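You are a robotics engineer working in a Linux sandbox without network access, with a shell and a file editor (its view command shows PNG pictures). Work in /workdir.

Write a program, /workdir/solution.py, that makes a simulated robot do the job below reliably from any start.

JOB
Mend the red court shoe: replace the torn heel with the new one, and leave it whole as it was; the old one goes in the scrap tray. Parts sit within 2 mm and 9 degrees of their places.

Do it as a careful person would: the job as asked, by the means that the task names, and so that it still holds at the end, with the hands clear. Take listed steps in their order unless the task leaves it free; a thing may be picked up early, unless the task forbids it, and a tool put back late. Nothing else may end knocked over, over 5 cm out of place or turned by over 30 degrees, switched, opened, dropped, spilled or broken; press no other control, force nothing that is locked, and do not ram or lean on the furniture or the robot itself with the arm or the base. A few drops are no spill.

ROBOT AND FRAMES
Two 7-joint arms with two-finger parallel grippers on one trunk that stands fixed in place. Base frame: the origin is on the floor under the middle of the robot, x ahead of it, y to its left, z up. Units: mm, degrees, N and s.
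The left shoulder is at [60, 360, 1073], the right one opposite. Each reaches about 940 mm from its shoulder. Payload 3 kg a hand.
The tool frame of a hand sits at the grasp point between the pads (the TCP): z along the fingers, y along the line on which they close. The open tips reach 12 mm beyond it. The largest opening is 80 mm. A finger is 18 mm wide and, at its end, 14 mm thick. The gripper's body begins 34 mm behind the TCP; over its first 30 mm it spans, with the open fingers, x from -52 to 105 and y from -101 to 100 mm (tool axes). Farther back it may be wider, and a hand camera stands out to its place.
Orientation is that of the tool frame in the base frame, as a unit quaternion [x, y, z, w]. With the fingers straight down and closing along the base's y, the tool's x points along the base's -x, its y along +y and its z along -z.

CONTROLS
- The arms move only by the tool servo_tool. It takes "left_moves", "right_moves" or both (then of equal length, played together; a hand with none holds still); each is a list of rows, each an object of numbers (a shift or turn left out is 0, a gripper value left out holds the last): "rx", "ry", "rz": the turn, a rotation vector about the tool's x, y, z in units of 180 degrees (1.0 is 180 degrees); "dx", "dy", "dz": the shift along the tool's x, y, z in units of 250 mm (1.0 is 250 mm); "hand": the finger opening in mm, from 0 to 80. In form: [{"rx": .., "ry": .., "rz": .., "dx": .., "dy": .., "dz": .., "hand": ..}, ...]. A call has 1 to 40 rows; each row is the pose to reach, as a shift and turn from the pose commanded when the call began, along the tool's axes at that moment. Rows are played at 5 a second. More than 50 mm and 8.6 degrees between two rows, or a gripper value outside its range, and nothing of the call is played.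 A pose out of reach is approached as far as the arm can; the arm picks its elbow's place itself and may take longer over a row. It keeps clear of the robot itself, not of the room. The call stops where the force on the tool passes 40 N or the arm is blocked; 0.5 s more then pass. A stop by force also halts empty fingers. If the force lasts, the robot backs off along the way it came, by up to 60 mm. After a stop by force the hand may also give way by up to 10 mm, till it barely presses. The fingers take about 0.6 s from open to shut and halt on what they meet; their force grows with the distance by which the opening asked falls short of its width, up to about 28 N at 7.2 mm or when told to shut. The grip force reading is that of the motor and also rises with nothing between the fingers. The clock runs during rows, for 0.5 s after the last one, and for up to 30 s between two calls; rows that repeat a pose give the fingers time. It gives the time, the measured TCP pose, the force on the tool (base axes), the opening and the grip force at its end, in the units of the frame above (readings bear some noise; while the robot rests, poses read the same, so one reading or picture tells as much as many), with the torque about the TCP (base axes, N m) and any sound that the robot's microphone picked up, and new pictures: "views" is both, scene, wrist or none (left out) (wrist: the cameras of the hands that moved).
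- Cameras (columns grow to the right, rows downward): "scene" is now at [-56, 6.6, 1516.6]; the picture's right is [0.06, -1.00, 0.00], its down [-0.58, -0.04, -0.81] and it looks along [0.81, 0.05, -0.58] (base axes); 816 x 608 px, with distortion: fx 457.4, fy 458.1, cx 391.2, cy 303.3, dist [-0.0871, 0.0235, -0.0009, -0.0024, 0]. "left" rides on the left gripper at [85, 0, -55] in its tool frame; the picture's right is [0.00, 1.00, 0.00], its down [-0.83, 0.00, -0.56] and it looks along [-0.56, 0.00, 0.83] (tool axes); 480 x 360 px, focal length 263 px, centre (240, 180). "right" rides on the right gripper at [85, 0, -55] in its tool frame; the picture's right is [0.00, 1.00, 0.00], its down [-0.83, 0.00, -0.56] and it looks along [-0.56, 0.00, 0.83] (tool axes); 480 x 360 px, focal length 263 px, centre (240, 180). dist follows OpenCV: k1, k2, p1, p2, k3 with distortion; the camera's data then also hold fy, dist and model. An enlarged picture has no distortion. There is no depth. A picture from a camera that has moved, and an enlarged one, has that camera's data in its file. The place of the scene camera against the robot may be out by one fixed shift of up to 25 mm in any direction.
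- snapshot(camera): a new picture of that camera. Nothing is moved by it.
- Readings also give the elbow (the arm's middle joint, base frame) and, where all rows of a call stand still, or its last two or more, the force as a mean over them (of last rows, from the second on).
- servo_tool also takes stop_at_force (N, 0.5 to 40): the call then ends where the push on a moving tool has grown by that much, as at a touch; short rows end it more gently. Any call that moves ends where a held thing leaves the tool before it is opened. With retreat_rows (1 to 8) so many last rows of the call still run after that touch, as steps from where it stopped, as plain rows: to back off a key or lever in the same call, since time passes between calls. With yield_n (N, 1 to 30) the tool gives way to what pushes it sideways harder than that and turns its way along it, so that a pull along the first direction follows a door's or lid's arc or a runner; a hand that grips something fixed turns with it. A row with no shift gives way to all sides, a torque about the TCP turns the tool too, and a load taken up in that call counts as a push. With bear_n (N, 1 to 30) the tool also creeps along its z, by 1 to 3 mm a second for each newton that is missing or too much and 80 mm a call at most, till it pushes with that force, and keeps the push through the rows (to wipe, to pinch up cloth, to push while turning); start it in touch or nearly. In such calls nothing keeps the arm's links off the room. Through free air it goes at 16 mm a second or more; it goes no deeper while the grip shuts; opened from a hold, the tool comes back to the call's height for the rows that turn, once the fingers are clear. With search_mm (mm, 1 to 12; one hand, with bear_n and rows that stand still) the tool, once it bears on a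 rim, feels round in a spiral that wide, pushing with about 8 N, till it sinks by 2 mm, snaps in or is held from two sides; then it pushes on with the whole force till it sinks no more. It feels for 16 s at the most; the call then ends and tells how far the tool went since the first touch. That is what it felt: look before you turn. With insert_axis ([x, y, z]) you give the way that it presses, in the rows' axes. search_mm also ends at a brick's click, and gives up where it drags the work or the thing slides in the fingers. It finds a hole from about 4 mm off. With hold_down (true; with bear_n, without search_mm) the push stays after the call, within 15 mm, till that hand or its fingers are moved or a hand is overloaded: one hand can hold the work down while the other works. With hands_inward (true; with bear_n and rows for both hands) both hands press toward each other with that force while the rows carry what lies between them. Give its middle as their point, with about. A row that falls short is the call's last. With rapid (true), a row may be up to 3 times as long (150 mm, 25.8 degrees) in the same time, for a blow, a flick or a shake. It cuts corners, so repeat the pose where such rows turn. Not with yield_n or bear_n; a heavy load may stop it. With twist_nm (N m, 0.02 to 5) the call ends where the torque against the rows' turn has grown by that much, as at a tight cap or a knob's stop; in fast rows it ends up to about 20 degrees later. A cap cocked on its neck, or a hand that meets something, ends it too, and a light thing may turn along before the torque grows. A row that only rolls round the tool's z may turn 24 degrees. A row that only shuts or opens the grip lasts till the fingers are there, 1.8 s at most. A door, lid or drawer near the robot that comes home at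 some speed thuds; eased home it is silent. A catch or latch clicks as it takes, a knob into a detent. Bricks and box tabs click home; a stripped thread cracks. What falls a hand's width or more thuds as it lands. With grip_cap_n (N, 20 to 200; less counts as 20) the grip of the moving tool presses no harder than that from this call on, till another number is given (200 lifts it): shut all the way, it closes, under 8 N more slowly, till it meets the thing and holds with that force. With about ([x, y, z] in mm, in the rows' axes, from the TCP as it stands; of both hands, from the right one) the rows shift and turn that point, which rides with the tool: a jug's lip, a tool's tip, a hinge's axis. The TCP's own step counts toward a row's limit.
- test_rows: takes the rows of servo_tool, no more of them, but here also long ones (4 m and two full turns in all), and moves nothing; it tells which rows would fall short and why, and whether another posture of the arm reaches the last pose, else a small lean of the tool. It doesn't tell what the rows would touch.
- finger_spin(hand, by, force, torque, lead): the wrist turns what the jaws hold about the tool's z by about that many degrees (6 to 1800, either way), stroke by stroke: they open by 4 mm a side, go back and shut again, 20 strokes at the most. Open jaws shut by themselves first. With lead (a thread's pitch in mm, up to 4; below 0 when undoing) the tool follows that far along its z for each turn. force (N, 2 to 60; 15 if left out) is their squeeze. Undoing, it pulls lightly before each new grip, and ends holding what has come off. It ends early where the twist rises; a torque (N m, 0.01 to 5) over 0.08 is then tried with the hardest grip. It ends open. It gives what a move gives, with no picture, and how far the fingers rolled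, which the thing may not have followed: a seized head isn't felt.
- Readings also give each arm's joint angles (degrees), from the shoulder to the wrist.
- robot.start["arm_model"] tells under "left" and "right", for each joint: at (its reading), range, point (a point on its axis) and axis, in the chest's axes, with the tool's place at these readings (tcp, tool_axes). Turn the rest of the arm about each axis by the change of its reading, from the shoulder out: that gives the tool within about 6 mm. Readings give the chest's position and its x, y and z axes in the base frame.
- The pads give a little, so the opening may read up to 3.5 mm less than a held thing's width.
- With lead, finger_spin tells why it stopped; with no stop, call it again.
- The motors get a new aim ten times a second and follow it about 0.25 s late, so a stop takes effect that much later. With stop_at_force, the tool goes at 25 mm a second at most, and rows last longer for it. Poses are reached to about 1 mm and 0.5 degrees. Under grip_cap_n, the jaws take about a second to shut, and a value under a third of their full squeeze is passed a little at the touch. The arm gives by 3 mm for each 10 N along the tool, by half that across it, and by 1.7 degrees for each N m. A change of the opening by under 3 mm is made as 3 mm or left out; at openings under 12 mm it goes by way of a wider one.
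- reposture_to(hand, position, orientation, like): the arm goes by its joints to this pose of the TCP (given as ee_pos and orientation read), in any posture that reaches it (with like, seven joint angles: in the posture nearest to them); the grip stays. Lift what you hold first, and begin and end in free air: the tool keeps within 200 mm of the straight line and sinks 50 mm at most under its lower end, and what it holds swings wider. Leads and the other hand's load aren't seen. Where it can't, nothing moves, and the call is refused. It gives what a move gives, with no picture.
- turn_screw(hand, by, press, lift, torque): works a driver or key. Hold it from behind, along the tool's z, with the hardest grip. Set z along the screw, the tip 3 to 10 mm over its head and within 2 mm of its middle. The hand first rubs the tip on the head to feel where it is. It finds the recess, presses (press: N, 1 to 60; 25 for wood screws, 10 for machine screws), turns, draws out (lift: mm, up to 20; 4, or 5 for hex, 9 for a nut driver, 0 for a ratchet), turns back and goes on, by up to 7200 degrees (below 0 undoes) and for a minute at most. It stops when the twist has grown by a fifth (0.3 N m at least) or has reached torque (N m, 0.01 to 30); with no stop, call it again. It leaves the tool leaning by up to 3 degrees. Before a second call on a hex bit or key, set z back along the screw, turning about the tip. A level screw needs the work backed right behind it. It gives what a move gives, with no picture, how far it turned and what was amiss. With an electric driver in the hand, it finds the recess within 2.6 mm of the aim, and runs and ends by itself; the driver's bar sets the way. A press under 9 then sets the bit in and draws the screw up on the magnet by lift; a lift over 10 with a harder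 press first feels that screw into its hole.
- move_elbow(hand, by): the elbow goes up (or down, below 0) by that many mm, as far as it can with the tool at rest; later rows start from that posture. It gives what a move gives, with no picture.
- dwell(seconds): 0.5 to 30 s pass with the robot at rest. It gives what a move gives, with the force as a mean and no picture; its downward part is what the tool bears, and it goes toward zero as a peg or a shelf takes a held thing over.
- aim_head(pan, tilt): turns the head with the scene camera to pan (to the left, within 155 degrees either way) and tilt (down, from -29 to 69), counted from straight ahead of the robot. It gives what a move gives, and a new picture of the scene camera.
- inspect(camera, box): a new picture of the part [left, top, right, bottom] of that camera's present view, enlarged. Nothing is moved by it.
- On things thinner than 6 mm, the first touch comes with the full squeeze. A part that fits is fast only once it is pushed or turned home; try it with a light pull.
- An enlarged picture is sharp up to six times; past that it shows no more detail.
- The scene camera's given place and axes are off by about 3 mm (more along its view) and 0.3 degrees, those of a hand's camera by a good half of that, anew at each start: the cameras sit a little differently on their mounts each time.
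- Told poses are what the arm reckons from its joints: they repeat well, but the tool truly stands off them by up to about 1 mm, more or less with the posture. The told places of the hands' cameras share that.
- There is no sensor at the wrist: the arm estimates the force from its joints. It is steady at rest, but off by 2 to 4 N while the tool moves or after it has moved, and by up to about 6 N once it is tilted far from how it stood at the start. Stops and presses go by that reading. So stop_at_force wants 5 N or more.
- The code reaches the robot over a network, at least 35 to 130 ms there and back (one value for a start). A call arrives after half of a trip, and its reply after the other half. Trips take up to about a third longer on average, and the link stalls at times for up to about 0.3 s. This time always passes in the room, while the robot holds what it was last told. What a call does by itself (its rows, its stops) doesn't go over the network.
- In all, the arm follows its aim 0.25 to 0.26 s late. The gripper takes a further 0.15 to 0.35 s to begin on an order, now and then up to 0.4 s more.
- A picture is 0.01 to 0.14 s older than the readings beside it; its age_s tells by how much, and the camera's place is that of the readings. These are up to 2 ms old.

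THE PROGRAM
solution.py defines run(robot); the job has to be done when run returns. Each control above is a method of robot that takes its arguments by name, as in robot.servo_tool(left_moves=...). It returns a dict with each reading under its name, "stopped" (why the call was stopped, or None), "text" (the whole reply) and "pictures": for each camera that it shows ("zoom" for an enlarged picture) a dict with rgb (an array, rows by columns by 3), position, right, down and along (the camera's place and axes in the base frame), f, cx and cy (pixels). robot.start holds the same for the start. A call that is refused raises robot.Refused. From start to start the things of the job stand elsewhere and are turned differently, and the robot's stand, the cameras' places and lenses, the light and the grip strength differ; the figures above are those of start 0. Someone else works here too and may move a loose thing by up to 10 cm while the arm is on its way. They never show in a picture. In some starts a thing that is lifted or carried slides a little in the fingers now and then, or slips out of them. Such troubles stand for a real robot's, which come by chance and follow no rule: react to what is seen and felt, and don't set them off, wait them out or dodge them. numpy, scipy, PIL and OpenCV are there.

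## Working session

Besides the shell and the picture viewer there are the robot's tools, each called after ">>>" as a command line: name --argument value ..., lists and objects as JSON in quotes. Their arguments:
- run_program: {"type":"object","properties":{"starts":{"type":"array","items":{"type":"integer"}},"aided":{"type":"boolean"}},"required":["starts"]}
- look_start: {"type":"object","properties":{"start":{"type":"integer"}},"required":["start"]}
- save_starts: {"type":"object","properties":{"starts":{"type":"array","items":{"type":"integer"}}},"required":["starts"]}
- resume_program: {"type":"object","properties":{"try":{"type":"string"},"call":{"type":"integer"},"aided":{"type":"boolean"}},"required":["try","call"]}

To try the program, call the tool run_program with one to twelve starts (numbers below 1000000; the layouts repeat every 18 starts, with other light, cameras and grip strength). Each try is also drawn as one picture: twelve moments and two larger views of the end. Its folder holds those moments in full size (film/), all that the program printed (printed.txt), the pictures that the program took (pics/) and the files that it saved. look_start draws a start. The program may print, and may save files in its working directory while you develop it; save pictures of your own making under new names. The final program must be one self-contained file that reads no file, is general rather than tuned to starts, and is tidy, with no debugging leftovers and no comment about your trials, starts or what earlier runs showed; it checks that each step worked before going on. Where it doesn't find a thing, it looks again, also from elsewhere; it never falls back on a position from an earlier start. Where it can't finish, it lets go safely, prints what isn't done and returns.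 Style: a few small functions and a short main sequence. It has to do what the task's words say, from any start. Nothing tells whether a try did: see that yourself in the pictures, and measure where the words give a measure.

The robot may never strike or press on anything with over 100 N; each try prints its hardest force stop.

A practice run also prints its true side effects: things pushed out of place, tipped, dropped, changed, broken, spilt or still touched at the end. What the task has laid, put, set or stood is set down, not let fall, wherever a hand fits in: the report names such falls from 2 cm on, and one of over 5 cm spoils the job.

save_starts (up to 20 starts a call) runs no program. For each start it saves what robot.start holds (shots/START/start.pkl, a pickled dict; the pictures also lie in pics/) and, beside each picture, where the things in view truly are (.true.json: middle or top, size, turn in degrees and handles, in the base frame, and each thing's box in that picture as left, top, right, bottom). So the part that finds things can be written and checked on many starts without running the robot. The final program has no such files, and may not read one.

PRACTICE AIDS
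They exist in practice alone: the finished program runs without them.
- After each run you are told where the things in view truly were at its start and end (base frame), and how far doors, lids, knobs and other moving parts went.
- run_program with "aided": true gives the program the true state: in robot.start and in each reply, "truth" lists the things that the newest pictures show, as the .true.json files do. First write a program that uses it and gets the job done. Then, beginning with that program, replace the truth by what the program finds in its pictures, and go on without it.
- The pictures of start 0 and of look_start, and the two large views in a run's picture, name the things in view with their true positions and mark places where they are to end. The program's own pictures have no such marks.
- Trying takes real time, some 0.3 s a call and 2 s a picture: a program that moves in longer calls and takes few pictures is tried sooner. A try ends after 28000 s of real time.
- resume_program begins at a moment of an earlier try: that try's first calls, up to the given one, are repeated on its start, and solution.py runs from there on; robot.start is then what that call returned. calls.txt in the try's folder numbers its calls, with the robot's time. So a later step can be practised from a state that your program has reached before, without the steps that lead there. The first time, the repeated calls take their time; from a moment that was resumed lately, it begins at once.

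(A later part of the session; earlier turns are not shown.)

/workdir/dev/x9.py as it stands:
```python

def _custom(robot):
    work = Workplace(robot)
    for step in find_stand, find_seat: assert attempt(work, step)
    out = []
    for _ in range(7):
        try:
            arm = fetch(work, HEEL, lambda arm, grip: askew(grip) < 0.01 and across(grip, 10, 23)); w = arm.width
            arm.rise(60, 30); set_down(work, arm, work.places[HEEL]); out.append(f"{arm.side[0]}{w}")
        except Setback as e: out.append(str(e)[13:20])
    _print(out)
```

```bash
cd /workdir; cat solution.py | sed -n 1,420p
```

```text
"""Replace the torn heel of the court shoe.

One hand holds the shoe down while the other pulls the heel tip and parks it in the drilled block.
The torn heel goes into the scrap tray, the new one goes over the post, and the tip is clicked in again.
Things are found by matching the outlines of their shapes with the edges in the pictures.
Poses are 4 x 4 matrices in the base frame; lengths are in mm, angles in degrees.
"""
from itertools import product

import cv2
import numpy as np
from numpy.linalg import inv, norm
from scipy.ndimage import map_coordinates
from scipy.spatial.transform import Rotation


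class Trouble(Exception):
    """The job cannot go on."""


class Setback(Trouble):
    """Something is not as it was taken to be: look again and repeat the step."""


# ---------------------------------------------------------------- poses

ALL_ROUND = range(0, 360, 15)


def frame(at=(0, 0, 0), yaw=0, pitch=0, roll=0):
    pose = np.eye(4)
    pose[:3, :3] = Rotation.from_euler("ZYX", [yaw, pitch, roll], degrees=True).as_matrix()
    pose[:3, 3] = at
    return pose


def carry(pose, points):
    return np.asarray(points, float) @ pose[:3, :3].T + pose[:3, 3]


def shifted(pose, by):
    return np.c_[pose[:, :3], pose[:, 3] + np.r_[by, 0]]


def lifted(pose, height):
    return shifted(pose, (0, 0, height))


def yaw_of(pose, axis=0):
    return np.degrees(np.arctan2(pose[1, axis], pose[0, axis]))


def tilt_of(pose):
    return np.degrees(np.arccos(np.clip(pose[2, 2], -1, 1)))


def apart(one, other):
    """The distance and the angle between two poses."""
    step = inv(one) @ other
    return norm(step[:3, 3]), np.degrees(Rotation.from_matrix(step[:3, :3]).magnitude())


def near(one, other, distance, angle=180):
    return all(np.less_equal(apart(one, other), (distance, angle)))


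# ---------------------------------------------------------------- shapes

def oblong(length, width, z, x=0, y=0):
    return np.array([(x + a * length / 2, y + b * width / 2, z) for a, b in ((1, 1), (-1, 1), (-1, -1), (1, -1))])


def rounded(length, width, radius, z, x=0):
    corners = oblong(length - 2 * radius, width - 2 * radius, z, x)
    turns = np.radians(np.add.outer([0, 90, 180, 270], [0, 30, 60, 90])).ravel()
    return corners.repeat(4, 0) + radius * np.c_[np.cos(turns), np.sin(turns), 0 * turns]


def disc(diameter, z, x=0):
    turns = np.arange(16) * np.pi / 8
    return (x, 0, z) + diameter / 2 * np.c_[np.cos(turns), np.sin(turns), 0 * turns]


def dee(front, back, half, z):
    """The section of a heel: flat towards +x, round at the back."""
    turns = np.linspace(-np.pi / 2, np.pi / 2, 15)
    x = back + 0.72 * (front - back) * (1 - np.abs(np.cos(turns)) ** 0.77)
    y = half * np.sign(turns) * np.abs(np.sin(turns)) ** 0.77
    return np.c_[np.r_[x, front, front], np.r_[y, half, -half], np.full(17, z)]


def flare(depth):
    wide = 15 * (depth / HEEL_HEIGHT) ** 1.7
    return dee(13.3 + 1.05 * wide, -12.6 - wide, 13 + wide, -depth)


def box(low, high, **turn):
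    return frame(**turn), low, high


class Shape:
    """How a thing looks, how it may lie, where it is held and what the hands keep clear of.

    Its layers are listed from the top down. A layer is a stack of rings and a tint: the weights of red,
    green and blue by which it outshines what lies around it. Searches go in steps of the grain.
    Rests are the tilts at which it can lie, each with the height of its lowest point over the bench.
    """

    def __init__(self, name, layers, grain, boxes=(), rests=((0, 0),), handle=None, width=None, least_merit=0.2):
        self.name, self.layers, self.grain, self.boxes = name, layers, grain, boxes
        self.rests, self.handle, self.width, self.least_merit = rests, handle, width, least_merit
        self.corners = np.concatenate([ring for rings, _ in layers for ring in rings])
        self.middle = (self.corners.min(0) + self.corners.max(0)) / 2
        self.size = norm(self.corners - self.middle, axis=1).max() + 4

    def lowest(self, pose):
        return carry(pose, self.corners)[:, 2].min()

    def resting(self, pose, point):
        """The pose, shifted so that the thing rests over the point."""
        return shifted(pose, point - np.r_[carry(pose, self.middle)[:2], self.lowest(pose)])

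    def ways_to_lie(self, points, turns=ALL_ROUND):
        """The poses in which the thing may lie on the points, grouped by the side it rests on."""
        return [[self.resting(frame(yaw=turn, pitch=tilt) @ frame(yaw=roll), point + (0, 0, height))
                 for point, turn in product(points, turns)]
                for tilt, height in self.rests for roll in range(0, 360, 45 if tilt % 180 else 360)]


RED, GREEN, BLACK, LIGHT = (1, -1, 0), (-1.5, 1.5, 0), (-0.6, -0.4, 0), (0.3, 0.3, 0.4)
WOOD, PALE, GREY, DULL = (0.6, 0.6, 0), (0, 0, 1), (-3, 0, 3), (-1, 0, 0)
RUBBER, WARM, ROSY, UNSEEN = (-2, -0.5, 1.7), (3, 1, -3.3), (1, -3, 2), (0, 0, 0)

BENCH = 850        # rough height of a bench: close looks give the real one
SEAT_HEIGHT = 157  # from the bench to the heel's top; the seat is the frame there, with x towards the toe
HEEL_HEIGHT, TRAY_HEIGHT, HEAD_HEIGHT, PIN_LENGTH = 46, 28, 8.3, 12

HEEL_RINGS = [flare(depth) for depth in np.linspace(0, HEEL_HEIGHT, 7)]
HEAD_RINGS = [dee(13.2, -12.7, 13, 0), dee(13.2, -12.7, 13, 7.3), dee(12.4, -11.9, 12.2, HEAD_HEIGHT)]
PIN_RINGS = [disc(3.8, 0), disc(3.8, 2.5 - PIN_LENGTH), disc(0.8, -PIN_LENGTH)]
HOLLOW = ([oblong(12.7, 8.7, 0)], DULL)
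HEEL_BUILD = dict(grain=3, boxes=[box((-28, -28, -HEEL_HEIGHT), (29, 28, 0))], rests=((0, 0), (108, 0)),
                  handle=(0, 0, -12))

HEEL = Shape("new heel", [HOLLOW, (HEEL_RINGS, RED)], width=31, **HEEL_BUILD)
TORN = Shape("torn heel", [HOLLOW, (HEEL_RINGS, WARM)], width=40, **HEEL_BUILD)
TOPPLED = Shape("heel lying on the sole", [HOLLOW, (HEEL_RINGS, ROSY)], 3, rests=((93, 0),), least_merit=0.3)
TIP = Shape("heel tip", [(HEAD_RINGS, RUBBER), (PIN_RINGS, LIGHT)], 2, [box((-13, -13, 0), (13, 13, HEAD_HEIGHT))],
            rests=((0, 12), (43, 0), (180, 0), (90, 0)), handle=(0, 0, 5), width=25, least_merit=0.3)
HEAD = Shape("heel tip's head", [(HEAD_RINGS, BLACK)], 1.5, least_merit=0.33)
BORE = Shape("post's bore", [([disc(4.1, -0.3)], BLACK)], 0.4)
BLOCK = Shape("drilled block", [([disc(4.6, 0)], BLACK),
                                ([oblong(20.5, 20.5, 0), oblong(22, 22, -1), oblong(22, 22, -16)], PALE),
                                ([oblong(51.3, 51.3, -16), oblong(51.3, 51.3, -24)], WOOD)], 3,
              [box((-26, -26, -24), (26, 26, -16)), box((-11, -11, -16), (11, 11, 0))])
TRAY = Shape("scrap tray", [([rounded(150, 100, 10, 0)], GREY), ([oblong(140, 90, -TRAY_HEIGHT)], UNSEEN)], 5,
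             [box((far - 5, -wide, -TRAY_HEIGHT), (far, wide, 0), yaw=yaw)
              for far, wide, yaw in ((75, 50, 0), (50, 75, 90), (75, 50, 180), (50, 75, 270))])
LEAFLET = Shape("leaflet", [([oblong(420, 0, z, y=-0.47 * z) for z in heights], tint)
                            for heights, tint in (((60, 265), UNSEEN), ((0, 60), PALE))], 4,
                [box((-213, -80, -5), (213, 5, 295), roll=25)])
STAND = Shape("shoe stand", [([disc(22, -60, 168), disc(22, -149, 168)], GREEN),
                             ([rounded(224, 74, 14, z, 90.5) for z in (-149, -SEAT_HEIGHT)], GREEN)], 5,
              [box((-7, -5, -50), (7, 5, 0)), box((-42, -37, -SEAT_HEIGHT), (60, 37, -40)),
               box((-110, -42, -140), (0, 42, 0), at=(126, 0, 9), pitch=-30),
               box((120, -43, -SEAT_HEIGHT), (175, 43, 11)), box((175, -30, -SEAT_HEIGHT), (211, 30, 11))])
PADS = Shape("finger pads", [([oblong(19, 8.5, z, y=y) for z in (-4.9, 9)], BLACK) for y in (-44.7, 44.7)], 1.5)


# ---------------------------------------------------------------- pictures

COMPASS = disc(2, 0)[::2, :2].T


def lens(picture):
    """The matrix that takes a ray to its pixel, times its depth."""
    return np.array([picture["f"] * picture["right"] + picture["cx"] * picture["along"],
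                     picture["f"] * picture["down"] + picture["cy"] * picture["along"], picture["along"]])


def project(picture, points):
    pixels = (points - picture["position"]) @ lens(picture).T
    return pixels[..., :2] / pixels[..., 2:]


def pixel_size(picture, point):
    return (point - picture["position"]) @ picture["along"] / picture["f"]


def paint(mask, pixels):
    """Fill the hull of the pixels in the mask and give the indices of its corners."""
    corners = cv2.convexHull(pixels.astype(np.float32), returnPoints=False)[:, 0]
    cv2.fillConvexPoly(mask, np.round(pixels[corners] * 16).astype(np.int32), 1, shift=4)
    return corners


def hide(picture, pose, corners):
    """Mark what lies behind the corners as out of sight."""
    paint(picture["hidden"], project(picture, carry(pose, corners)))


def outline(shape, pose, picture, hidden, gap):
    """Points along the visible outline (shape's frame), their outward normals in the picture and their tints."""
    covered = hidden.copy()
    last = np.array(covered.shape[::-1]) - 1
    found = []
    for rings, tint in shape.layers[::1 if carry(inv(pose), picture["position"])[2] > 0 else -1]:
        points, normals = [], []
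        for k in range(max(1, len(rings) - 1)):
            corners = np.concatenate(rings[k:k + 2])
            pixels = project(picture, carry(pose, corners))
            a = paint(covered, pixels)
            b = np.roll(a, -1)
            ends = np.r_[0, np.cumsum(norm(corners[b] - corners[a], axis=1))]
            steps = np.linspace(0, ends[-1], max(12, int(ends[-1] / gap)), endpoint=False) + 0.1
            edge = np.searchsorted(ends, steps) - 1
            share = (steps - ends[edge]) / np.diff(ends)[edge]
            points.append(corners[a[edge]] + share[:, None] * (corners[b] - corners[a])[edge])
            outward = (pixels[b] - pixels[a])[edge] @ [[0, -1], [1, 0]]
            normals.append(outward / norm(outward, axis=1, keepdims=True))
        points, normals = np.concatenate(points), np.concatenate(normals)
        beside = np.round(project(picture, carry(pose, points)) + 2 * normals).astype(int)
        seen = ((beside > 3) & (beside < last - 3)).all(1) & any(tint)
        seen[seen] = covered[beside[seen, 1], beside[seen, 0]] == 0
        found.append(np.c_[points, normals, np.tile(tint, (len(points), 1))][seen])
    return np.split(np.concatenate(found), [3, 5], axis=1)


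def search(shape, picture, guesses, radius):
    """Slide each guessed pose over its level plane; give the best match with the edges and its score (up to 1)."""
    shrink = min(1, 2 * pixel_size(picture, np.mean(guesses, 0)[:3, 3]) / shape.grain)
    small = cv2.resize(picture["rgb"].astype(np.float32), None, fx=shrink, fy=shrink, interpolation=cv2.INTER_AREA)
    logs = cv2.GaussianBlur(np.log(small + 12), (0, 0), 1.3)
    shown = 1 - cv2.resize(picture["hidden"], logs.shape[1::-1], interpolation=cv2.INTER_NEAREST)
    fields = {}
    for tint in {tint for _, tint in shape.layers}:
        slopes = np.dstack(np.gradient(logs @ np.float32(tint))[::-1])
        fields[tint] = -slopes * (shown / (norm(slopes, axis=2) + 0.04))[..., None]
    steps = np.arange(-radius, radius + 0.1, shape.grain)
    shifts = np.array(list(product(steps, steps, [0])))
    small_lens = np.array([[shrink, 0, shrink / 2 - 0.5], [0, shrink, shrink / 2 - 0.5], [0, 0, 1]]) @ lens(picture)
    moves = np.float32(small_lens @ shifts.T)[:, None]
    best, nothing = (guesses[0], 0), np.zeros_like(picture["hidden"])
    for guess in guesses:
        points, normals, tints = outline(shape, guess, picture, nothing, 1.5 * shape.grain)
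        rays = np.float32(small_lens @ (carry(guess, points) - picture["position"]).T)[..., None]
        matches = np.zeros((len(points), len(shifts)), np.float32)
        for tint in {tuple(tint) for tint in tints}:
            own = (tints == tint).all(1)
            columns, rows, depths = rays[:, own] + moves
            falls = cv2.remap(fields[tint], columns / depths, rows / depths, cv2.INTER_NEAREST)
            matches[own] = (falls @ np.float32(normals[own, :, None]))[..., 0]
        facing = np.float32(np.maximum(normals @ COMPASS, 0) ** 4)
        weakest_side = ((facing / (facing.sum(0) + 0.1)).T @ matches).min(0)
        scores = (matches.sum(0) / max(len(points), 12) + weakest_side) / 2
        if scores.max() > best[1]:
            best = shifted(guess, shifts[scores.argmax()]), scores.max()
    return best


def find_edges(picture, pixels, normals, tints, reach):
    """How far along its normal the strongest edge lies from each pixel, and its strength."""
    steps = np.arange(-reach - 5, reach + 6)
    where = np.moveaxis(pixels[:, None] + steps[:, None] * normals[:, None], -1, 0)[::-1]
    colours = np.stack([map_coordinates(plane, where, order=1, mode="nearest") for plane in picture["planes"]], -1)
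    falls = (colours[:, 2:-4] - colours[:, 4:-2])
    levels = (colours[:, :-6] + colours[:, 6:]) / 2 + 12
    each = np.arange(len(pixels))
    strength = np.einsum("nsc,nc->ns", falls / levels, tints)[:, 2:-2]
    inside = np.einsum("nsc,nc->ns", np.log(colours[:, 2:-8] + 12), tints)
    for tint in np.unique(tints, axis=0):  # an edge counts less where its inner side lacks the layer's usual tint
        own = (tints == tint).all(1)
        usual = np.median(inside[each, strength.argmax(1)][own])
        strength[own] *= np.exp(3 * np.minimum(inside[own] - usual, 0))
    peak = strength.argmax(1) + 2
    slope = np.einsum("nsc,nc->ns", falls, tints / levels[each, peak])
    peak += np.argmax([slope[each, peak + k] for k in (-1, 0, 1)], 0) - 1
    before, top, after = (slope[each, peak + k] for k in (-1, 0, 1))
    between = np.clip((before - after) / (2 * np.minimum(before - 2 * top + after, -1e-6)), -1, 1)
    return steps[peak + 3] + between, top


def refine(shape, pose, pictures, slack, reach, axes):
    """Pull the pose onto the edges; give it with the share of the outline that lies on one.

    Slack tells how far the pose may be off along and about the x, y and z of the axes.
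    """
    weights = np.diag(1 / np.square(slack))
    change = np.zeros(6)

    def changed(by):
        return axes @ frame(by[:3], *by[:2:-1]) @ inv(axes) @ pose

    for span in np.geomspace(reach, 0.6, 9):
        slopes, misses, trust, hits = [], [], [], []
        trials = [changed(change + 0.01 * step) for step in np.eye(7, 6)]
        for picture in pictures:
            size = pixel_size(picture, pose[:3, 3])
            points, normals, tints = outline(shape, trials[6], picture, picture["hidden"], shape.grain / 3)
            pixels = np.array([project(picture, carry(trial, points)) for trial in trials])
            offsets, strength = find_edges(picture, pixels[6], normals, tints, int(max(3, span / size)))
            slopes.append(((pixels[:6] - pixels[6]) * normals).sum(-1).T * size / 0.01)
            misses.append(offsets * size)
            trust.append(np.clip(strength / 0.1, 0, 1) ** 2)
            hits.append((np.abs(offsets) < max(2, 0.5 / size)) & (strength > 0.03))
        slopes, misses, trust, hits = map(np.concatenate, (slopes, misses, trust, hits))
        if len(hits) < 8:
            return pose, 0
        step = np.zeros(6)
        for _ in range(5):
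            weighted = slopes.T * trust / (1 + ((misses - slopes @ step) / (0.35 * span)) ** 2) / 0.4 ** 2
            step = np.linalg.solve(weighted @ slopes + weights, weighted @ misses - weights @ change)
        change += step
    return changed(change), hits.mean()


def match(shape, pictures, groups, radius):
    """The pose that suits the pictures best, starting from each group of guesses, and its merit (up to 1)."""
    best = groups[0][0], 0
    for guesses in groups:
        pose, score = search(shape, pictures[0], guesses, radius)
        height = shape.grain if len(pictures) > 1 else 0.01
        tilted = tilt_of(pose) > 5
        tilt = 10 if tilted else 0.01
        pose, share = refine(shape, pose, pictures, (15, 15, height, tilt, tilt, 10), 2 * shape.grain + 2,
                             frame(pose[:3, 3]))
        sunk = shape.lowest(guesses[0]) - shape.lowest(pose)
        merit = score * share * np.clip(2 - sunk / 3, 0, 1)
        if merit > best[1] and tilted == (tilt_of(pose) > 5):
            best = pose, merit
    return best


def enlarge(robot, name, camera, point, size):
    """An enlarged picture of what lies within the size around the point."""
    whole = np.array(camera["rgb"].shape[1::-1])
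    half = whole / 2 * np.clip(2 * size / pixel_size(camera, point) / whole[1], 1 / 6, 1)
    middle = np.clip(project(camera, point), half, whole - half)
    box = [int(edge) for edge in np.r_[middle - half, middle + half]]
    picture = robot.inspect(camera=name, box=box)["pictures"]["zoom"]
    picture = dict(picture, **{key: np.array(picture[key], float) for key in ("position", "right", "down", "along")})
    picture["cx"], picture["cy"] = picture["cx"] - 0.5, picture["cy"] - 0.5
    picture["planes"] = np.moveaxis(cv2.GaussianBlur(picture["rgb"].astype(np.float32), (0, 0), 1.3), -1, 0)
    picture["hidden"] = np.zeros(picture["rgb"].shape[:2], np.uint8)
    return picture



# ---------------------------------------------------------------- arms

DOWN = frame(pitch=180)  # fingers straight down, the hand's camera on the -x side
FINGERTIP, CAMERA = 12.3, (85, 0, -55)
STRETCH, WRIST_HEIGHT, WRIST_OFFSET = 712, 207, 88  # shoulder to wrist; wrist behind and beside the TCP
HOVER = 45


def grip_at(point, turn=0, lean=12):
    """The tool's pose with the fingertips at the point, leaning towards its camera."""
    return frame(point, turn, -lean) @ DOWN @ frame((0, 0, -FINGERTIP))


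def lean_of(grip):
    return np.degrees(np.arctan2(-grip[2, 0], -grip[2, 2]))


def lattice(low, high):
    return np.array(list(product(*(np.linspace(a, b, int((b - a) / 18) + 2) for a, b in zip(low, high)))))


HAND = np.concatenate([lattice((-32, -102, -100), (32, 102, -34)), lattice((-52, -30, -100), (-32, 30, -45)),
                       lattice((65, -22, -80), (105, 22, -35)), lattice((-52, -52, -280), (52, 52, -100))])
FINGERS = np.concatenate([lattice((-9, -40, -10), (9, 40, FINGERTIP)), lattice((-12, -55, -34), (12, 55, -20))])


class Arm:
    def __init__(self, robot, side):
        self.robot, self.side = robot, side
        self.sign = 1 if side == "left" else -1
        self.shoulder = np.array([60, 360 * self.sign, 1073])
        self.rest = grip_at((440, 460 * self.sign, 1180))
        self.load = self.in_hand = None
        self.mishaps = 0
        self.read(robot.start)
        self.first_pose, self.first_picture = self.pose, robot.start["pictures"][side]
        self.told_error = self.first_picture["position"] - carry(self.pose, CAMERA)
        self.mount_error = np.zeros(3)

    def read(self, reply):
        self.pose = frame(reply[self.side + "_ee_pos"])
        self.pose[:3, :3] = Rotation.from_quat(reply[self.side + "_orientation"]).as_matrix()
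        self.width, self.joints = reply[self.side + "_grip_width"], reply[self.side + "_joint angles"]

    def call(self, control, **arguments):
        """Use a control that moves the arm, and check that the load is still held."""
        reply = getattr(self.robot, control)(**arguments)
        self.read(self.robot.dwell(seconds=1) if self.load and "left the tool" in str(reply["stopped"]) else reply)
        if self.load and self.width < 3:
            lost = self.load
            self.let_go()
            raise Setback(f"the {lost.name} slipped out of the {self.side} hand")
        return reply

    def wrist_turn(self, pose):
        """The hand's yaw at the middle of the wrist's range, and the pose's yaw counted from there."""
        out = pose[:3, 3] - self.shoulder
        middle = np.degrees(np.arctan2(out[1], out[0])) - 45 * self.sign
        return middle, (yaw_of(pose @ DOWN) - middle + 180) % 360 - 180

    def stretch_left(self, pose):
        x, y, z = (self.shoulder - pose[:3, 3]) @ pose[:3, :3]
        return STRETCH - np.hypot(np.hypot(x, y) - WRIST_OFFSET, z + WRIST_HEIGHT)

    def spare_reach(self, pose):
        return min(self.stretch_left(pose), 158 - abs(self.wrist_turn(pose)[1]))

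    def drawn_in(self, pose, margin=0):
        """The pose, shifted towards the shoulder till the margin is left to the arm's stretch."""
        way = self.shoulder - carry(pose, (0, 0, -WRIST_HEIGHT))
        return shifted(pose, max(0, margin - self.stretch_left(pose)) * way / norm(way))
```

```bash
cd /workdir; cat solution.py | sed -n 420,1000p
```

```text
    def line(self, start, end, step):
        """Poses from start to end, turning the way round that the wrist can go."""
        ends = []
        for pose in start, end:
            _, pitch, roll = Rotation.from_matrix((pose @ DOWN)[:3, :3]).as_euler("ZYX", degrees=True)
            ends.append(np.r_[pose[:3, 3], sum(self.wrist_turn(pose)), pitch, roll])
        way = np.abs(ends[1] - ends[0])
        count = int(max(norm(way[:3]) / step, way[3:].sum() / 7)) + 1
        return [self.drawn_in(frame(at[:3], *at[3:]) @ DOWN) for at in np.linspace(*ends, count + 1)[1:]]

    def play(self, poses, opening=None, **options):
        """Play the poses as rows; tell whether the robot stopped on the way."""
        for first in range(0, len(poses), 36):
            rows = []
            for pose in poses[first:first + 36]:
                step = inv(self.pose) @ pose
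                values = np.r_[step[:3, 3] / 250, Rotation.from_matrix(step[:3, :3]).as_rotvec() / np.pi]
                rows.append(dict(zip(("dx", "dy", "dz", "rx", "ry", "rz"), values.tolist())))
                if opening is not None:
                    rows[-1]["hand"] = opening
            if self.call("servo_tool", **{self.side + "_moves": rows + rows[-1:]}, **options)["stopped"]:
                return True
        return False

    def move(self, *goals, step=30, opening=None):
        """Go through free air; give up if that fails again and again."""
        poses = [pose for start, end in zip((self.pose,) + goals, goals) for pose in self.line(start, end, step)]
        if self.play(poses, opening) or not near(self.pose, poses[-1], 8, 5):
            self.mishaps += 1
            if self.joints[3] < 30:
                self.bend_elbow()
            raise (Setback if self.mishaps < 3 else Trouble)(f"the {self.side} arm did not reach its goal")

    def bend_elbow(self):
        """Free an arm whose elbow has gone past straight."""
        goal = self.drawn_in(lifted(self.pose, 20), 12)
        self.call("reposture_to", hand=self.side, position=goal[:3, 3].tolist(),
                  orientation=Rotation.from_matrix(goal[:3, :3]).as_quat().tolist(),
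                  like=[*self.joints[:3], 55, *self.joints[4:]])

    def rise(self, height, step=10):
        """Shift the aim straight up or down, also against a load."""
        if self.play(self.line(self.pose, lifted(self.pose, height), step)):
            raise Setback(f"the {self.side} arm was stopped")

    def feel(self, goal, force=6, step=2):
        """Go slowly towards the goal; tell whether something was met."""
        return self.play(self.line(self.pose, goal, step), stop_at_force=force)

    def fingers(self, opening):
        self.play([self.pose] * 4, opening)

    def let_go(self):
        part, self.load = self.load, None
        self.fingers(max(2 * part.width, self.width + 16))
        self.rise(HOVER, 15)

    def aim_for(self, goal):
        """The tool's pose that brings the held part to the goal."""
        return goal @ inv(self.in_hand)

    def look(self, point, size):
        """An enlarged picture from the hand's camera."""
        camera = dict(self.first_picture, position=carry(self.pose, CAMERA))
        for axis in "right", "down", "along":
            camera[axis] = (self.pose @ inv(self.first_pose))[:3, :3] @ camera[axis]
        picture = enlarge(self.robot, self.side, camera, point, size)
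        picture["position"] -= self.told_error + self.pose[:3, :3] @ self.mount_error
        return picture

    def look_past(self, point, size):
        """The same, with the fingers and their load marked as hiding the view."""
        picture = self.look(point, size)
        for side in -1, 1:
            y = side * (self.width / 2 + 7.5)
            hide(picture, self.pose, np.r_[oblong(21, 17, FINGERTIP, y=y), oblong(24, 32, -34, y=y + 7.5 * side)])
        if self.load:
            hide(picture, self.pose @ self.in_hand, 1.06 * self.load.corners)
        return picture

    def calibrate(self):
        """Measure where the hand's camera sits from its view of the open fingers."""
        self.move(self.rest, opening=80)
        picture = self.look(self.pose[:3, 3], PADS.size)
        seen, share = refine(PADS, self.pose, [picture], (3, 3, 3, 0.01, 0.01, 0.01), 7, self.pose)
        if share > 0.5:
            self.mount_error = carry(inv(self.pose), seen[:3, 3])



# ---------------------------------------------------------------- the workplace

LEAST_ROOM, AMPLE_ROOM = 4, 14


class Workplace:
    """The two arms, and what is known of the things on the bench."""

    def __init__(self, robot):
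        self.robot = robot
        self.arms = self.left, self.right = Arm(robot, "left"), Arm(robot, "right")
        self.scene_error = np.zeros(3)
        self.places = {}
        self.unconfirmed = []
        self.handled = None

    @property
    def seat(self):
        return self.places[STAND]

    @property
    def bench(self):
        return self.seat[2, 3] - SEAT_HEIGHT

    def on_bench(self, along, before):
        return carry(self.seat, (along, before, -SEAT_HEIGHT))

    def holder(self):
        return next((arm for arm in self.arms if arm.load), None)

    def clearance(self, points):
        """How far the points are from the things on the bench, other than the part being handled."""
        least = np.inf
        for shape, place in self.places.items():
            for pose, low, high in shape.boxes if shape is not self.handled else ():
                local = carry(inv(place @ pose), points)
                out = np.maximum(low - local, local - high)
                least = min(least, (norm(np.maximum(out, 0), axis=1) + np.minimum(out.max(1), 0)).min())
        return least

    def room(self, arm, pose, fingers=True):
        """The margin that an arm has at a pose, against obstacles and the end of its reach."""
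        hand = carry(pose, HAND)
        room = min(arm.spare_reach(pose) + 4, arm.spare_reach(lifted(pose, 60)) + 8, hand[:, 2].min() - self.bench)
        if room < -20:
            return room
        return min(room, self.clearance(hand), self.clearance(carry(pose, FINGERS)) + 6 if fingers else np.inf)

    def raised(self, arm, pose):
        """The pose, lifted as far as the hand needs to be clear."""
        while self.clearance(carry(arm.drawn_in(pose), np.r_[HAND, FINGERS])) < LEAST_ROOM:
            pose = lifted(pose, 15)
        return pose

    def travel(self, arm, goal, opening=None):
        """Go to the goal over the lowest level that is clear."""
        points = np.r_[HAND, FINGERS, carry(arm.in_hand, arm.load.corners) if arm.load else FINGERS]
        if arm.spare_reach(goal) < -40 or self.clearance(carry(arm.drawn_in(goal), HAND)) < -5:
            raise Trouble(f"the {arm.side} hand cannot go where it is needed")
        lowest = min(arm.pose[2, 3], goal[2, 3])
        for level in np.arange(lowest, max(lowest + 1, self.seat[2, 3] + 120), 10):
            start, end = (lifted(pose, max(0, level - pose[2, 3])) for pose in (arm.pose, goal))
            way = [carry(pose, points) for pose in [start] + arm.line(start, end, 20)]
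            gaps = [min(self.clearance(there), there[:, 2].min() - self.bench) for there in way]
            if min(gaps) >= np.clip(min(gaps[0], gaps[-1]), LEAST_ROOM, AMPLE_ROOM):
                break
        arm.move(start, end, goal, opening=opening)

    def withdraw(self, but=None):
        for arm in self.arms:
            if arm is not but and not near(arm.pose, arm.rest, 10, 10):
                self.travel(arm, arm.rest)

    def overview(self, point, size):
        """Turn the head to the point and enlarge what lies around it."""
        x, y, z = point - self.robot.start["pictures"]["scene"]["position"]
        reply = self.robot.aim_head(pan=np.degrees(np.arctan2(y, x)), tilt=np.degrees(np.arctan2(-z, np.hypot(x, y))))
        picture = enlarge(self.robot, "scene", reply["pictures"]["scene"], point, size)
        picture["position"] -= self.scene_error
        return picture

    def views(self):
        """Pictures of the bench, first from the head and then from the hands, each with the stretch it shows."""
        self.withdraw()
        for along, size in (100, 280), (-60, 170), (160, 170), (380, 200):
            yield self.overview(self.on_bench(along, 70), size), along, size
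        for arm, along in (self.right, -100), (self.right, 60), (self.left, 220), (self.left, 380):
            self.withdraw(but=arm)
            self.travel(arm, grip_at(self.on_bench(along, 150) + (0, 0, 280)))
            yield arm.look_past(self.on_bench(along, 60), 150), along, 100

    def hide_known(self, picture):
        """Mask the things whose places are known, and the finds that no close look has borne out."""
        for shape, pose in self.unconfirmed:
            hide(picture, pose, shape.corners)
        for shape, place in self.places.items():
            margin = 8 if shape in (HEEL, TORN) else 0
            for pose, low, high in shape.boxes if shape not in (LEAFLET, TRAY) else ():
                hide(picture, place @ pose, list(product(*zip(np.subtract(low, margin), np.add(high, margin)))))

    def survey(self, *shapes):
        """Look for things on the bench till all are seen well; tell whether they were."""
        merits, found = {shape: 0.7 * shape.least_merit for shape in shapes}, {}
        for picture, along, size in self.views():
            self.hide_known(picture)
            tiles = [self.on_bench(along + x, 55) for x in np.arange(-1, 1.1, 1 if size < 250 else 0.67) * size]
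            for shape in shapes:
                pose, merit = match(shape, [picture], shape.ways_to_lie(tiles), 100)
                if merit > merits[shape]:
                    found[shape], merits[shape] = pose, merit
            shapes = [shape for shape in shapes if merits[shape] < 1.5 * shape.least_merit]
            if not shapes:
                break
        self.places.update(found)
        self.unconfirmed += found.items()
        return not shapes

    def search_sole(self, heel):
        """Look for a fallen heel in the arch of the upturned shoe."""
        arch = carry(self.seat, (40, 0, -HEEL_HEIGHT))
        pose = self.measure(self.right, TOPPLED, TOPPLED.ways_to_lie([arch]), grip_at(arch + (0, 0, 110)), 30)
        if pose is not None:
            self.places[heel] = pose

    def place_of(self, shape):
        if shape not in self.places and not self.survey(shape) and shape in (HEEL, TORN):
            self.search_sole(shape)
        if shape not in self.places:
            raise Trouble(f"the {shape.name} is not to be seen")
        return self.places[shape]

    def measure(self, arm, shape, groups, hover, radius):
        """A thing's pose from two close looks, the second from the hover pose; None if it is not there."""
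        self.withdraw(but=arm)
        asides = [self.raised(arm, lifted(hover, 20) @ frame((0, side, 0))) for side in (50, -50)]
        aside = max(asides, key=lambda pose: 9 * min(arm.spare_reach(pose), 0) - pose[2, 3])
        pictures = []
        for pose in aside, self.raised(arm, hover):
            self.travel(arm, pose)
            pictures.append(arm.look_past(carry(groups[0][0], shape.middle), shape.size + radius))
        pose, merit = match(shape, pictures, groups, radius)
        return pose if merit > shape.least_merit else None

    def locate(self, arm, shape, hover):
        """Measure how a thing lies now; if it has gone, forget its place."""
        was = self.places[shape]
        groups = [[was]] + shape.ways_to_lie([np.r_[carry(was, shape.middle)[:2], self.bench]], range(0, 360, 10))
        if shape.handle:
            groups += [[lifted(was @ frame(pitch=pitch, roll=roll), 3)] for pitch, roll in 20 * COMPASS.T]
        toppled = shape in (HEEL, TORN) and tilt_of(was) > 45 and near(was, self.seat, 100)
        pose = self.measure(arm, TOPPLED if toppled else shape, groups, hover, 30)
        if pose is None or shape is TORN and near(pose, self.places[BLOCK], 25):
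            del self.places[shape]
            raise Setback(f"the {shape.name} is not where it was")
        self.places[shape], self.unconfirmed = pose, []
        return pose



# ---------------------------------------------------------------- handling

LEANS = 12, 21, 28, -10, -30, -50
NUDGES = sorted(product((0, 1.7, -1.7, 3.4, -3.4), (0, 1.5, -1.5)), key=lambda by: np.hypot(by[0], 1.5 * by[1]))[:11]
UPRIGHT = 8  # the greatest tilt at which a part counts as standing
TRAY_FLOOR = 0, 0, 4 - TRAY_HEIGHT
SOLE_PRESS = frame((100, -4, 4), 180, roll=40) @ grip_at((0, 0, 0), lean=10)


def grip_on(part, pose, turn=0, lean=12):
    """A grip on the part's handle, in the part's frame, as deep as what lies under it allows.

    A torn heel that lies is taken by its wide end, which stands out over the rim of the tray.
    """
    heading, handle = yaw_of(pose, 2 if UPRIGHT < tilt_of(pose) < 180 - UPRIGHT else 0), carry(pose, part.handle)
    floor = (HEAD if part is TIP else part).lowest(pose) + 1
    if part is TORN and tilt_of(pose) > 45:
        handle, floor = carry(pose, (0, 0, 2 - HEEL_HEIGHT)), floor + TRAY_HEIGHT - 2.5
    grasp = grip_at(handle, heading + turn, lean) @ frame((0, 0, 8))
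    return inv(pose) @ lifted(grasp, max(0, floor - carry(grasp, FINGERS)[:, 2].min()))


def askew(grip):
    """Zero for fingers that close square to the part's sides."""
    return 1 - np.abs(grip[:2, 1]).max()


def across(grip, low, high):
    """Whether the fingers close across the part's axis, with a lean against it between low and high."""
    return abs(grip[2, 1]) < 0.15 and low < lean_of(grip) < high


def close_on(arm, part, pose, grip):
    """Come down around a part and close the fingers on it."""
    grasp = pose @ grip
    arm.move(lifted(grasp, 35), opening=2 * part.width)
    arm.feel(grasp)
    if near(arm.pose, grasp, 3):
        arm.fingers(0)
        if 0.55 < arm.width / part.width < 1.6:
            off_middle = carry(inv(arm.pose), grasp[:3, 3])[1]
            arm.load, arm.in_hand = part, shifted(inv(arm.pose) @ pose, (0, -off_middle, 0))
            return
        arm.fingers(2 * part.width)
    arm.rise(HOVER)
    raise Setback(f"the fingers did not get hold of the {part.name}")


def placings(arm, points, leans):
    """The poses in which the held part can be put on the points, with the hand at these leans."""
    return [arm.load.resting(grip_at((0, 0, 0), turn, lean) @ arm.in_hand, point)
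            for point, turn, lean in product(points, ALL_ROUND, leans)]


def best_goal(work, arm, goals, merit=lambda goal: 0):
    """The goal for the held part that is best by the room for the hand, its merit and its nearness."""
    worths = []
    for goal in goals:
        aim = arm.aim_for(goal)
        room = min(work.room(arm, aim), AMPLE_ROOM)
        worths.append(room + merit(goal) - sum(apart(arm.pose, aim)) / 150 if room > 0 else -np.inf)
    if max(worths, default=-np.inf) == -np.inf:
        raise Trouble(f"there is no room to put the {arm.load.name} down")
    return goals[np.argmax(worths)]


def set_down(work, arm, goal):
    """Carry the held part to the goal, lower it till it stands, and let it go."""
    work.travel(arm, lifted(arm.aim_for(goal), 30))
    work.places[arm.load] = goal
    if not arm.feel(lifted(arm.aim_for(goal), -15)):
        raise Setback(f"nothing bears the {arm.load.name}")
    arm.let_go()


def put_aside(work, arm, leans, **merit):
    """Set the held part down on a free spot of the bench."""
    others = [(carry(pose, shape.middle), shape.size) for shape, pose in work.places.items()
              if shape not in (STAND, LEAFLET, arm.load)]
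    spots = [work.on_bench(along, 125) for along in range(-20, 300, 30)] + [work.on_bench(320, 70)]
    spots = [spot for spot in spots if all(norm(spot - middle) > size + 45 for middle, size in others)]
    set_down(work, arm, best_goal(work, arm, placings(arm, spots, leans), **merit))


def fetch(work, part, suits):
    """Lift a part off the bench with an arm and grip that suit, and give the arm.

    Where none of these has room, the part is put on a better spot instead.
    """
    def room(option, pose):
        return min(work.room(option[0], pose @ option[1]), AMPLE_ROOM)

    def worth(option):
        return room(option, was) - 40 * askew(option[1]) - abs(lean_of(was @ option[1]) - 12) / 20

    work.handled, was = part, work.place_of(part)
    options = [(arm, grip_on(part, was, *way), way) for arm in work.arms[::-1] for way in product(ALL_ROUND, LEANS)]
    wanted = [option for option in options if suits(*option[:2])]
    direct = [option for option in wanted if room(option, was) >= LEAST_ROOM]
    firm = [option for option in options if part is TIP or abs(option[1][2, 1]) < 0.27]
    arm, planned, way = max(direct or firm, key=worth)
    if room((arm, planned), was) < -15:
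        del work.places[part]
        raise Setback(f"the {part.name} seems to lie where no hand can go")
    pose = work.locate(arm, part, lifted(was @ planned, HOVER))
    grip = grip_on(part, pose, *way)
    if not near(pose @ grip, was @ planned, 10, 10) or abs(tilt_of(pose) - tilt_of(was)) > 15:
        raise Setback(f"the {part.name} lies otherwise than it seemed")
    if not wanted or room((arm, grip), pose) < -5:
        raise Trouble(f"there is no room for a hand at the {part.name}")
    close_on(arm, part, pose, grip)
    arm.rise(HOVER + 20, 8)
    if suits(arm, planned):
        return arm
    put_aside(work, arm, [lean_of(arm.pose)], merit=lambda goal: 2 * max(room(option, goal) for option in wanted))
    raise Setback(f"the {part.name} is hard to get at")


def stand_up(work, part):
    """Turn a fallen part as far towards upright as the hand can lean, so that it tips over that way."""
    most = max(85, tilt_of(work.places[part]) - 45)
    arm = fetch(work, part, lambda arm, grip: across(grip, -100, most))
    put_aside(work, arm, range(-50, 40, 11), merit=lambda goal: -max(tilt_of(goal), 10))
    raise Setback(f"the {part.name} had to be turned up first")


def insert(work, arm, goal, depth, force=5):
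    """Feel the held part onto or into its counterpart till it sinks in, and let it go."""
    part, work.places[arm.load] = arm.load, goal
    above, sunk = 1.25 * depth + 5, depth / 3 + 4.3  # both allow for a part that has slid down in the fingers
    for nudge in NUDGES:
        aim = shifted(arm.aim_for(goal), frame(yaw=yaw_of(arm.pose))[:3, :2] @ nudge)
        arm.move(lifted(aim, above + 6), lifted(aim, above), step=8)
        if arm.feel(lifted(aim, -10), force, 1.3) and arm.pose[2, 3] - aim[2, 3] < sunk:
            return arm.let_go()
        arm.move(lifted(aim, above + 6), step=8)
    put_aside(work, arm, [lean_of(arm.pose)])
    raise Setback(f"the {part.name} does not go into its place")


def fetch_for_seat(work, part):
    """Take an upright part squarely, so that the hand has room at the shoe; give the arm and the seat as it sees it."""
    arm = work.holder() or fetch(work, part, lambda arm, grip: askew(grip) < 0.01 and across(grip, 10, 23)
                                 and work.room(arm, work.seat @ grip, fingers=False) >= 2 * LEAST_ROOM)
    hover = lifted(arm.aim_for(work.seat), 50 - part.corners[:, 2].min())
    bore = work.measure(arm, BORE, [[work.seat]], hover, 7)
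    if bore is None:
        raise Setback("the post is not to be seen")
    return arm, shifted(work.seat, np.r_[(bore - work.seat)[:2, 3], 0])


def is_home(work, pose):
    return abs(pose[2, 3] - work.seat[2, 3]) < 2.5 and near(pose, work.seat, 6, 8)


def is_on_shoe(work, part):
    return not work.holder() and part in work.places and near(work.places[part], work.seat, 15)


def look_at_tip(work, radius=6):
    """The pose of the tip on the shoe, home or not."""
    work.places.pop(TIP, None)
    hover = lifted(work.seat @ grip_at((0, 0, 0)), HOVER + 10)
    tip = work.measure(work.right, HEAD, [[work.seat], [lifted(work.seat, 6)]], hover, radius)
    if tip is None:
        raise Setback("the heel tip is not on the shoe")
    work.places[TIP] = tip
    return tip


def press_tip(work, tip):
    """Press on the tip's head with closed fingers."""
    right, press = work.right, tip @ grip_at((7, 0, HEAD_HEIGHT))
    right.move(lifted(press, 20), opening=0)
    right.fingers(0)
    right.feel(lifted(press, -30), 24, 1.3)
    right.move(lifted(press, HOVER), step=8)
    right.fingers(2 * TIP.width)


# ---------------------------------------------------------------- the job

def find_stand(work):
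    """find the shoe's stand"""
    for arm in work.arms:
        arm.calibrate()
    for side in 0, 300, -300:
        picture = work.overview(np.array([700, side, BENCH + 50]), 300)
        guesses = [frame((x, side + y, BENCH + SEAT_HEIGHT), yaw)
                   for x, y, yaw in product((600, 800), (-200, 0, 200), range(0, 360, 10))]
        seat, merit = match(STAND, [picture], [guesses], 100)
        if merit > 0.2:
            work.places = {STAND: seat, TORN: seat}
            work.hide_known(picture)
            guesses = [seat @ frame((along, -80, -SEAT_HEIGHT), yaw)
                       for along, yaw in product(range(0, 250, 50), (-4, 0, 4))]
            work.places[LEAFLET] = match(LEAFLET, [picture], [guesses], 36)[0]
            work.survey(BLOCK, TRAY, HEEL)
            return
    raise Trouble("the stand is not to be seen")


def find_seat(work):
    """find the shoe's heel"""
    seat = look_at_tip(work, 45)
    work.scene_error = (work.seat - seat)[:3, 3]
    work.places = {shape: shifted(pose, -work.scene_error) for shape, pose in work.places.items()}
    work.places.update({STAND: seat, TORN: seat, TIP: seat})


def pull_tip(work):
    """pull the tip out of the heel"""
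    if not is_on_shoe(work, TIP):
        return
    left, right, work.handled = *work.arms, TIP
    tip, press = look_at_tip(work), work.seat @ SOLE_PRESS
    work.travel(left, lifted(press, 50), opening=0)
    left.move(lifted(press, 15))
    try:
        if not left.feel(lifted(press, -15)):
            raise Setback("the left hand did not meet the sole")
        left.rise(-12, 2)
        close_on(right, TIP, tip, grip_on(TIP, tip))
        right.rise(30, 2)
    finally:
        left.rise(60)
        work.withdraw(but=right)


def park_tip(work):
    """park the tip in the drilled block"""
    right, goals = work.right, [frame(work.place_of(BLOCK)[:3, 3], turn) for turn in ALL_ROUND]
    if not right.load:
        if tilt_of(work.place_of(TIP)) > 65:
            stand_up(work, TIP)
        fetch(work, TIP, lambda arm, grip: arm is right and across(grip, -45, 23)
              and any(work.room(arm, goal @ grip) >= LEAST_ROOM for goal in goals))
    goal = best_goal(work, right, goals)
    block = work.locate(right, BLOCK, lifted(right.aim_for(goal), HOVER))
    insert(work, right, frame(block[:3, 3], yaw_of(goal)), PIN_LENGTH)


def scrap_torn_heel(work):
    """put the torn heel into the scrap tray"""
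    right = work.right
    work.place_of(TRAY)
    if is_on_shoe(work, TORN):
        work.handled, grip = TORN, grip_on(TORN, work.seat)
        work.travel(right, lifted(work.seat @ grip, HOVER))
        close_on(right, TORN, work.places.pop(TORN), grip)
        work.places[TORN] = work.seat
        right.rise(HEEL_HEIGHT + 20, 6)
    elif not right.load:
        fetch(work, TORN, lambda arm, grip: arm is right and across(grip, -180, 180))
    goal = best_goal(work, right, placings(right, [carry(work.places[TRAY], TRAY_FLOOR)], [lean_of(right.pose)]))
    tray = work.locate(right, TRAY, lifted(right.aim_for(goal), HOVER + 40))
    set_down(work, right, TORN.resting(goal, carry(tray, TRAY_FLOOR)))
    if any(np.abs(carry(inv(tray) @ work.locate(right, TORN, right.pose), TORN.middle)) > (60, 35, 20)):
        raise Setback("the torn heel is not in the tray")


def fit_new_heel(work):
    """put the new heel over the post"""
    if not work.holder() and tilt_of(work.place_of(HEEL)) > UPRIGHT:
        stand_up(work, HEEL)
    arm, seat = fetch_for_seat(work, HEEL)
    insert(work, arm, seat, HEEL_HEIGHT)
    if not is_home(work, work.locate(arm, HEEL, arm.pose)):
        raise Setback("the new heel is not down on the sole")


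def fit_tip(work):
    """click the tip into the new heel"""
    if not is_on_shoe(work, TIP):
        if not work.holder() and tilt_of(work.place_of(TIP)) > UPRIGHT:
            park_tip(work)
        insert(work, *fetch_for_seat(work, TIP), PIN_LENGTH, force=8)
    press_tip(work, look_at_tip(work))
    if not is_home(work, look_at_tip(work)):
        raise Setback("the heel tip is not home")


def clear_away(work):
    """take the hands away"""
    if work.holder():
        put_aside(work, work.holder(), LEANS)
    work.withdraw()


def attempt(work, step):
    """Repeat a step till it ends without a setback, or the same one keeps coming; tell whether it is done."""
    setbacks = []
    while len(setbacks) < 24:
        try:
            step(work)
            return True
        except (Trouble, work.robot.Refused) as trouble:
            print(f"Trying to {step.__doc__}: {trouble}.")
            setbacks.append(str(trouble))
            if type(trouble) is Trouble or setbacks.count(str(trouble)) > 5:
                break
    return False


def run(robot):
    work = Workplace(robot)
    steps = [find_stand, find_seat, pull_tip, park_tip, scrap_torn_heel, fit_new_heel, fit_tip]
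    for step in list(steps):
        if attempt(work, step):
            steps.remove(step)
        elif step is not scrap_torn_heel or work.holder() or is_on_shoe(work, TORN):
            break
    if work.places and not attempt(work, clear_away):
        steps.append(clear_away)
    print("Not done: " + "; ".join(step.__doc__ for step in steps) + "." if steps else "The shoe is mended.")
```

```bash
cd /workdir; cat dev/wrap.py; sed -i 's/handle=(0, 0, -12))/handle=(0, 0, -4.5))/; s/RED)\], width=31/RED)], width=29/' src/a_geom.py; grep -n "handle=(0\|width=29" src/a_geom.py; dev/build.sh dev dev/x9.py; ls runs | tail -5; cat runs/058*/printed.txt | tail -20
```

```text
# ================= development wrapper (not part of the solution)
import pickle, sys, time, traceback
np.set_printoptions(suppress=True, precision=1, linewidth=220)
_LOG = open("log.txt", "w", buffering=1); _print = print
def print(*a, **k): _print(*a, file=_LOG)
_D = dict(n=0, truth={}, calls=0, log=[], t=0)
_ALIAS = {"heel tip": "small heel tip", "heel tip's head": "small heel tip"}

class _Proxy:
    def __init__(s, robot):
        s._r = robot; s.Refused = robot.Refused; s.start = dict(robot.start)
        s._note(robot.start)
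        pics = dict(s.start.get("pictures") or {})
        for c in ("scene", "left", "right"):
            if c not in pics: pics[c] = robot.snapshot(camera=c)["pictures"][c]
        s.start["pictures"] = pics
    def _note(s, r):
        t = r.get("truth") or []
        if isinstance(t, dict): t = t.get("things", [])
        for o in t:
            if "centre" in o:
                was = _D["truth"].get(o["name"])
                if was and norm(np.subtract(was["centre"], o["centre"])) > 8 and not any(a.load and _ALIAS.get(a.load.name, a.load.name) == o["name"] for a in _D.get("arms", ())):
                    print(f"   MOVED {o['name']} @{was['call']} {was['centre']} y{was['yaw']} -> @{_D['calls']} {o['centre']} y{o['yaw']} t{o['tilt']}")
                _D["truth"][o["name"]] = dict(o, call=_D["calls"])
    def __getattr__(s, name):
        f = getattr(s._r, name)
        def call(**kw):
            try: r = f(**kw)
            except s.Refused as e:
                print("   REFUSED", name, {k: ([{a: round(b, 3) for a, b in row.items()} for row in v[:2]], len(v)) if isinstance(v, list) and v and isinstance(v[0], dict) else v for k, v in kw.items()}, [(a.side, _show(a.pose @ DOWN), round(a.stretch_left(a.pose))) for a in _D["arms"]], [fr.name for fr in traceback.extract_stack()[-9:]]); raise
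            _D["calls"] += 1; s._note(r); _D["t"] = r.get("time", _D["t"])
            if name == "servo_tool":
                side = "left" if "left_moves" in kw else "right"; rows = kw[side + "_moves"]
                ex = [l for l in r["text"].split("\n") if not l.startswith(("left", "right", "time", "chest", "head pan", "stop"))]
                if "stop_at_force" in kw or r["stopped"] or ex or "hand" in rows[0] or VERBOSE:
                    print(f"   #{_D['calls']} t{r['time']:.0f} {side[0]} n{len(rows)}", "g%s" % kw.get("stop_at_force", ""), np.array(r[side + "_ee_pos"]), "F", np.array(r[side + "_contact_force"]),
                          "w", r[side + "_grip_width"], (r["stopped"] or "")[:70], ex or "")
            for arm in _D.get("arms", ()):
                o = arm.load and _D["truth"].get(_ALIAS.get(arm.load.name, arm.load.name))
                if o and o["call"] == _D["calls"]:
                    H = arm.pose.copy()
                    if arm.side + "_ee_pos" in r: H = frame(r[arm.side + "_ee_pos"]); H[:3, :3] = Rotation.from_quat(r[arm.side + "_orientation"]).as_matrix()
                    v = np.r_[carry(inv(H), o["centre"]), o["tilt"], (o["yaw"] - yaw_of(H @ DOWN) + 180) % 360 - 180]
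                    if norm(v - _D.get("held", 0)) > 1.6: print(f"   #{_D['calls']} t{_D['t']:.0f} HELD {arm.load.name} {v} hand z {H[2,3]:.0f}"); _D["held"] = v
            return r
        return call
VERBOSE = False

def _tr(shape):
    o = _D["truth"].get(_ALIAS.get(shape.name, shape.name))
    return f"truth@{o['call']} {np.array(o['centre'])} y{o['yaw']:.0f} t{o['tilt']:.0f}" if o else ""
def _show(p):
    return f"{p[:3,3]} ypr {Rotation.from_matrix(p[:3,:3]).as_euler('ZYX', degrees=True)}"
def _slim(p): return {k: v for k, v in p.items() if k != "planes"}
def _draw(shape, pose, pic):
    im = np.ascontiguousarray(pic["rgb"]).copy(); im[pic["hidden"] > 0, 2] = 160
    pts = outline(shape, pose, pic, pic["hidden"], shape.grain / 2)[0]
    for u in project(pic, carry(pose, pts)) if len(pts) else (): cv2.circle(im, tuple(np.round(u * 16).astype(int)), 14, (0, 255, 0), -1, shift=4)
    _D["n"] += 1; cv2.putText(im, f"{_D['n']} {shape.name}", (4, 16), 0, .55, (255, 255, 0), 1)
    cv2.imwrite(f"fit{_D['n']:02d}.jpg", im[..., ::-1]); return _D["n"]
_match, _refine = match, refine
_IN = [0]
def _name(shape): return [k for k, v in globals().items() if v is shape][0]
def match(shape, pictures, groups, radius):
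    _IN[0] = 1; t0 = time.process_time(); p, m = _match(shape, pictures, groups, radius); _IN[0] = 0
    _D["log"].append(("match", _name(shape), [_slim(q) for q in pictures], groups, radius, p, m, dict(_D["truth"])))
    print(f" match {shape.name} r{radius} merit {m:.2f} {time.process_time() - t0:.0f}s", _show(p), "mid", carry(p, shape.middle), _tr(shape), [_draw(shape, p, q) for q in pictures]); return p, m
def refine(shape, pose, pictures, slack, reach, axes):
    p, sh = _refine(shape, pose, pictures, slack, reach, axes)
    if not _IN[0]:
        _D["log"].append(("refine", _name(shape), [_slim(q) for q in pictures], pose, slack, reach, axes, p, sh, dict(_D["truth"])))
        print(f" refine {shape.name} share {sh:.2f}", f"in tool {(inv(axes) @ pose)[:3,3]} -> {(inv(axes) @ p)[:3,3]} rot", np.degrees(Rotation.from_matrix((inv(axes) @ p @ inv(pose) @ axes)[:3, :3]).as_rotvec()), [_draw(shape, p, q) for q in pictures])
    return p, sh
def _traced(f):
    def g(*a, **k):
        print(f"== {f.__name__} #{_D['calls']} t{_D['t']:.0f}", *([a[0].side, "turn", round(yaw_of(a[3] @ DOWN)), "lean", round(lean_of(a[3])), "world", round(yaw_of(a[2] @ a[3] @ DOWN)), round(lean_of(a[2] @ a[3]))] if f.__name__ == "close_on" else [_show(a[2])] if f.__name__ == "set_down" else []))
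        try: r = f(*a, **k)
        except Trouble as e:
            if not hasattr(e, "_seen"): e._seen = 1; print("   !!", type(e).__name__, e)
            raise
        return r
    g.__name__, g.__doc__ = f.__name__, f.__doc__
    return g
for _n in "find_stand find_seat pull_tip park_tip scrap_torn_heel fit_new_heel fit_tip insert close_on set_down stand_up turn_over".split():
    if _n in globals(): globals()[_n] = _traced(globals()[_n])
_init = Workplace.__init__
def _init2(self, robot): _init(self, robot); _D["arms"] = self.left, self.right; _D["work"] = self
Workplace.__init__ = _init2
_run = run
def run(robot):
    P = _Proxy(robot)
    try: (globals().get("_custom") or _run)(P)
    except SystemExit: pass
    except Exception as e: traceback.print_exc(file=_LOG); _print("EXC", repr(e))
    finally:
        pickle.dump(_D["log"], open("log.pkl", "wb"))
        print("calls", _D["calls"], "time", _D["t"])
143:                  handle=(0, 0, -4.5))
145:HEEL = Shape("new heel", [HOLLOW, (HEEL_RINGS, RED)], width=29, **HEEL_BUILD)
149:            rests=((0, 12), (43, 0), (180, 0), (90, 0)), handle=(0, 0, 5), width=25, least_merit=0.3)
1096 solution.py
057_start80
057_start81
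058_start73
058_start76
058_start81
['slipped', 'slipped', 'l32.0', 'slipped', 'l32.3', 'l32.0', 'slipped']
['l32.8', 'r32.8', 'slipped', 'lies ot', 'l32.8', 'l32.6', 'l32.8']
['l32.4', 'l33.1', 'l33.5', 'l33.5', 'l33.1', 'l33.1', 'l33.1']
```

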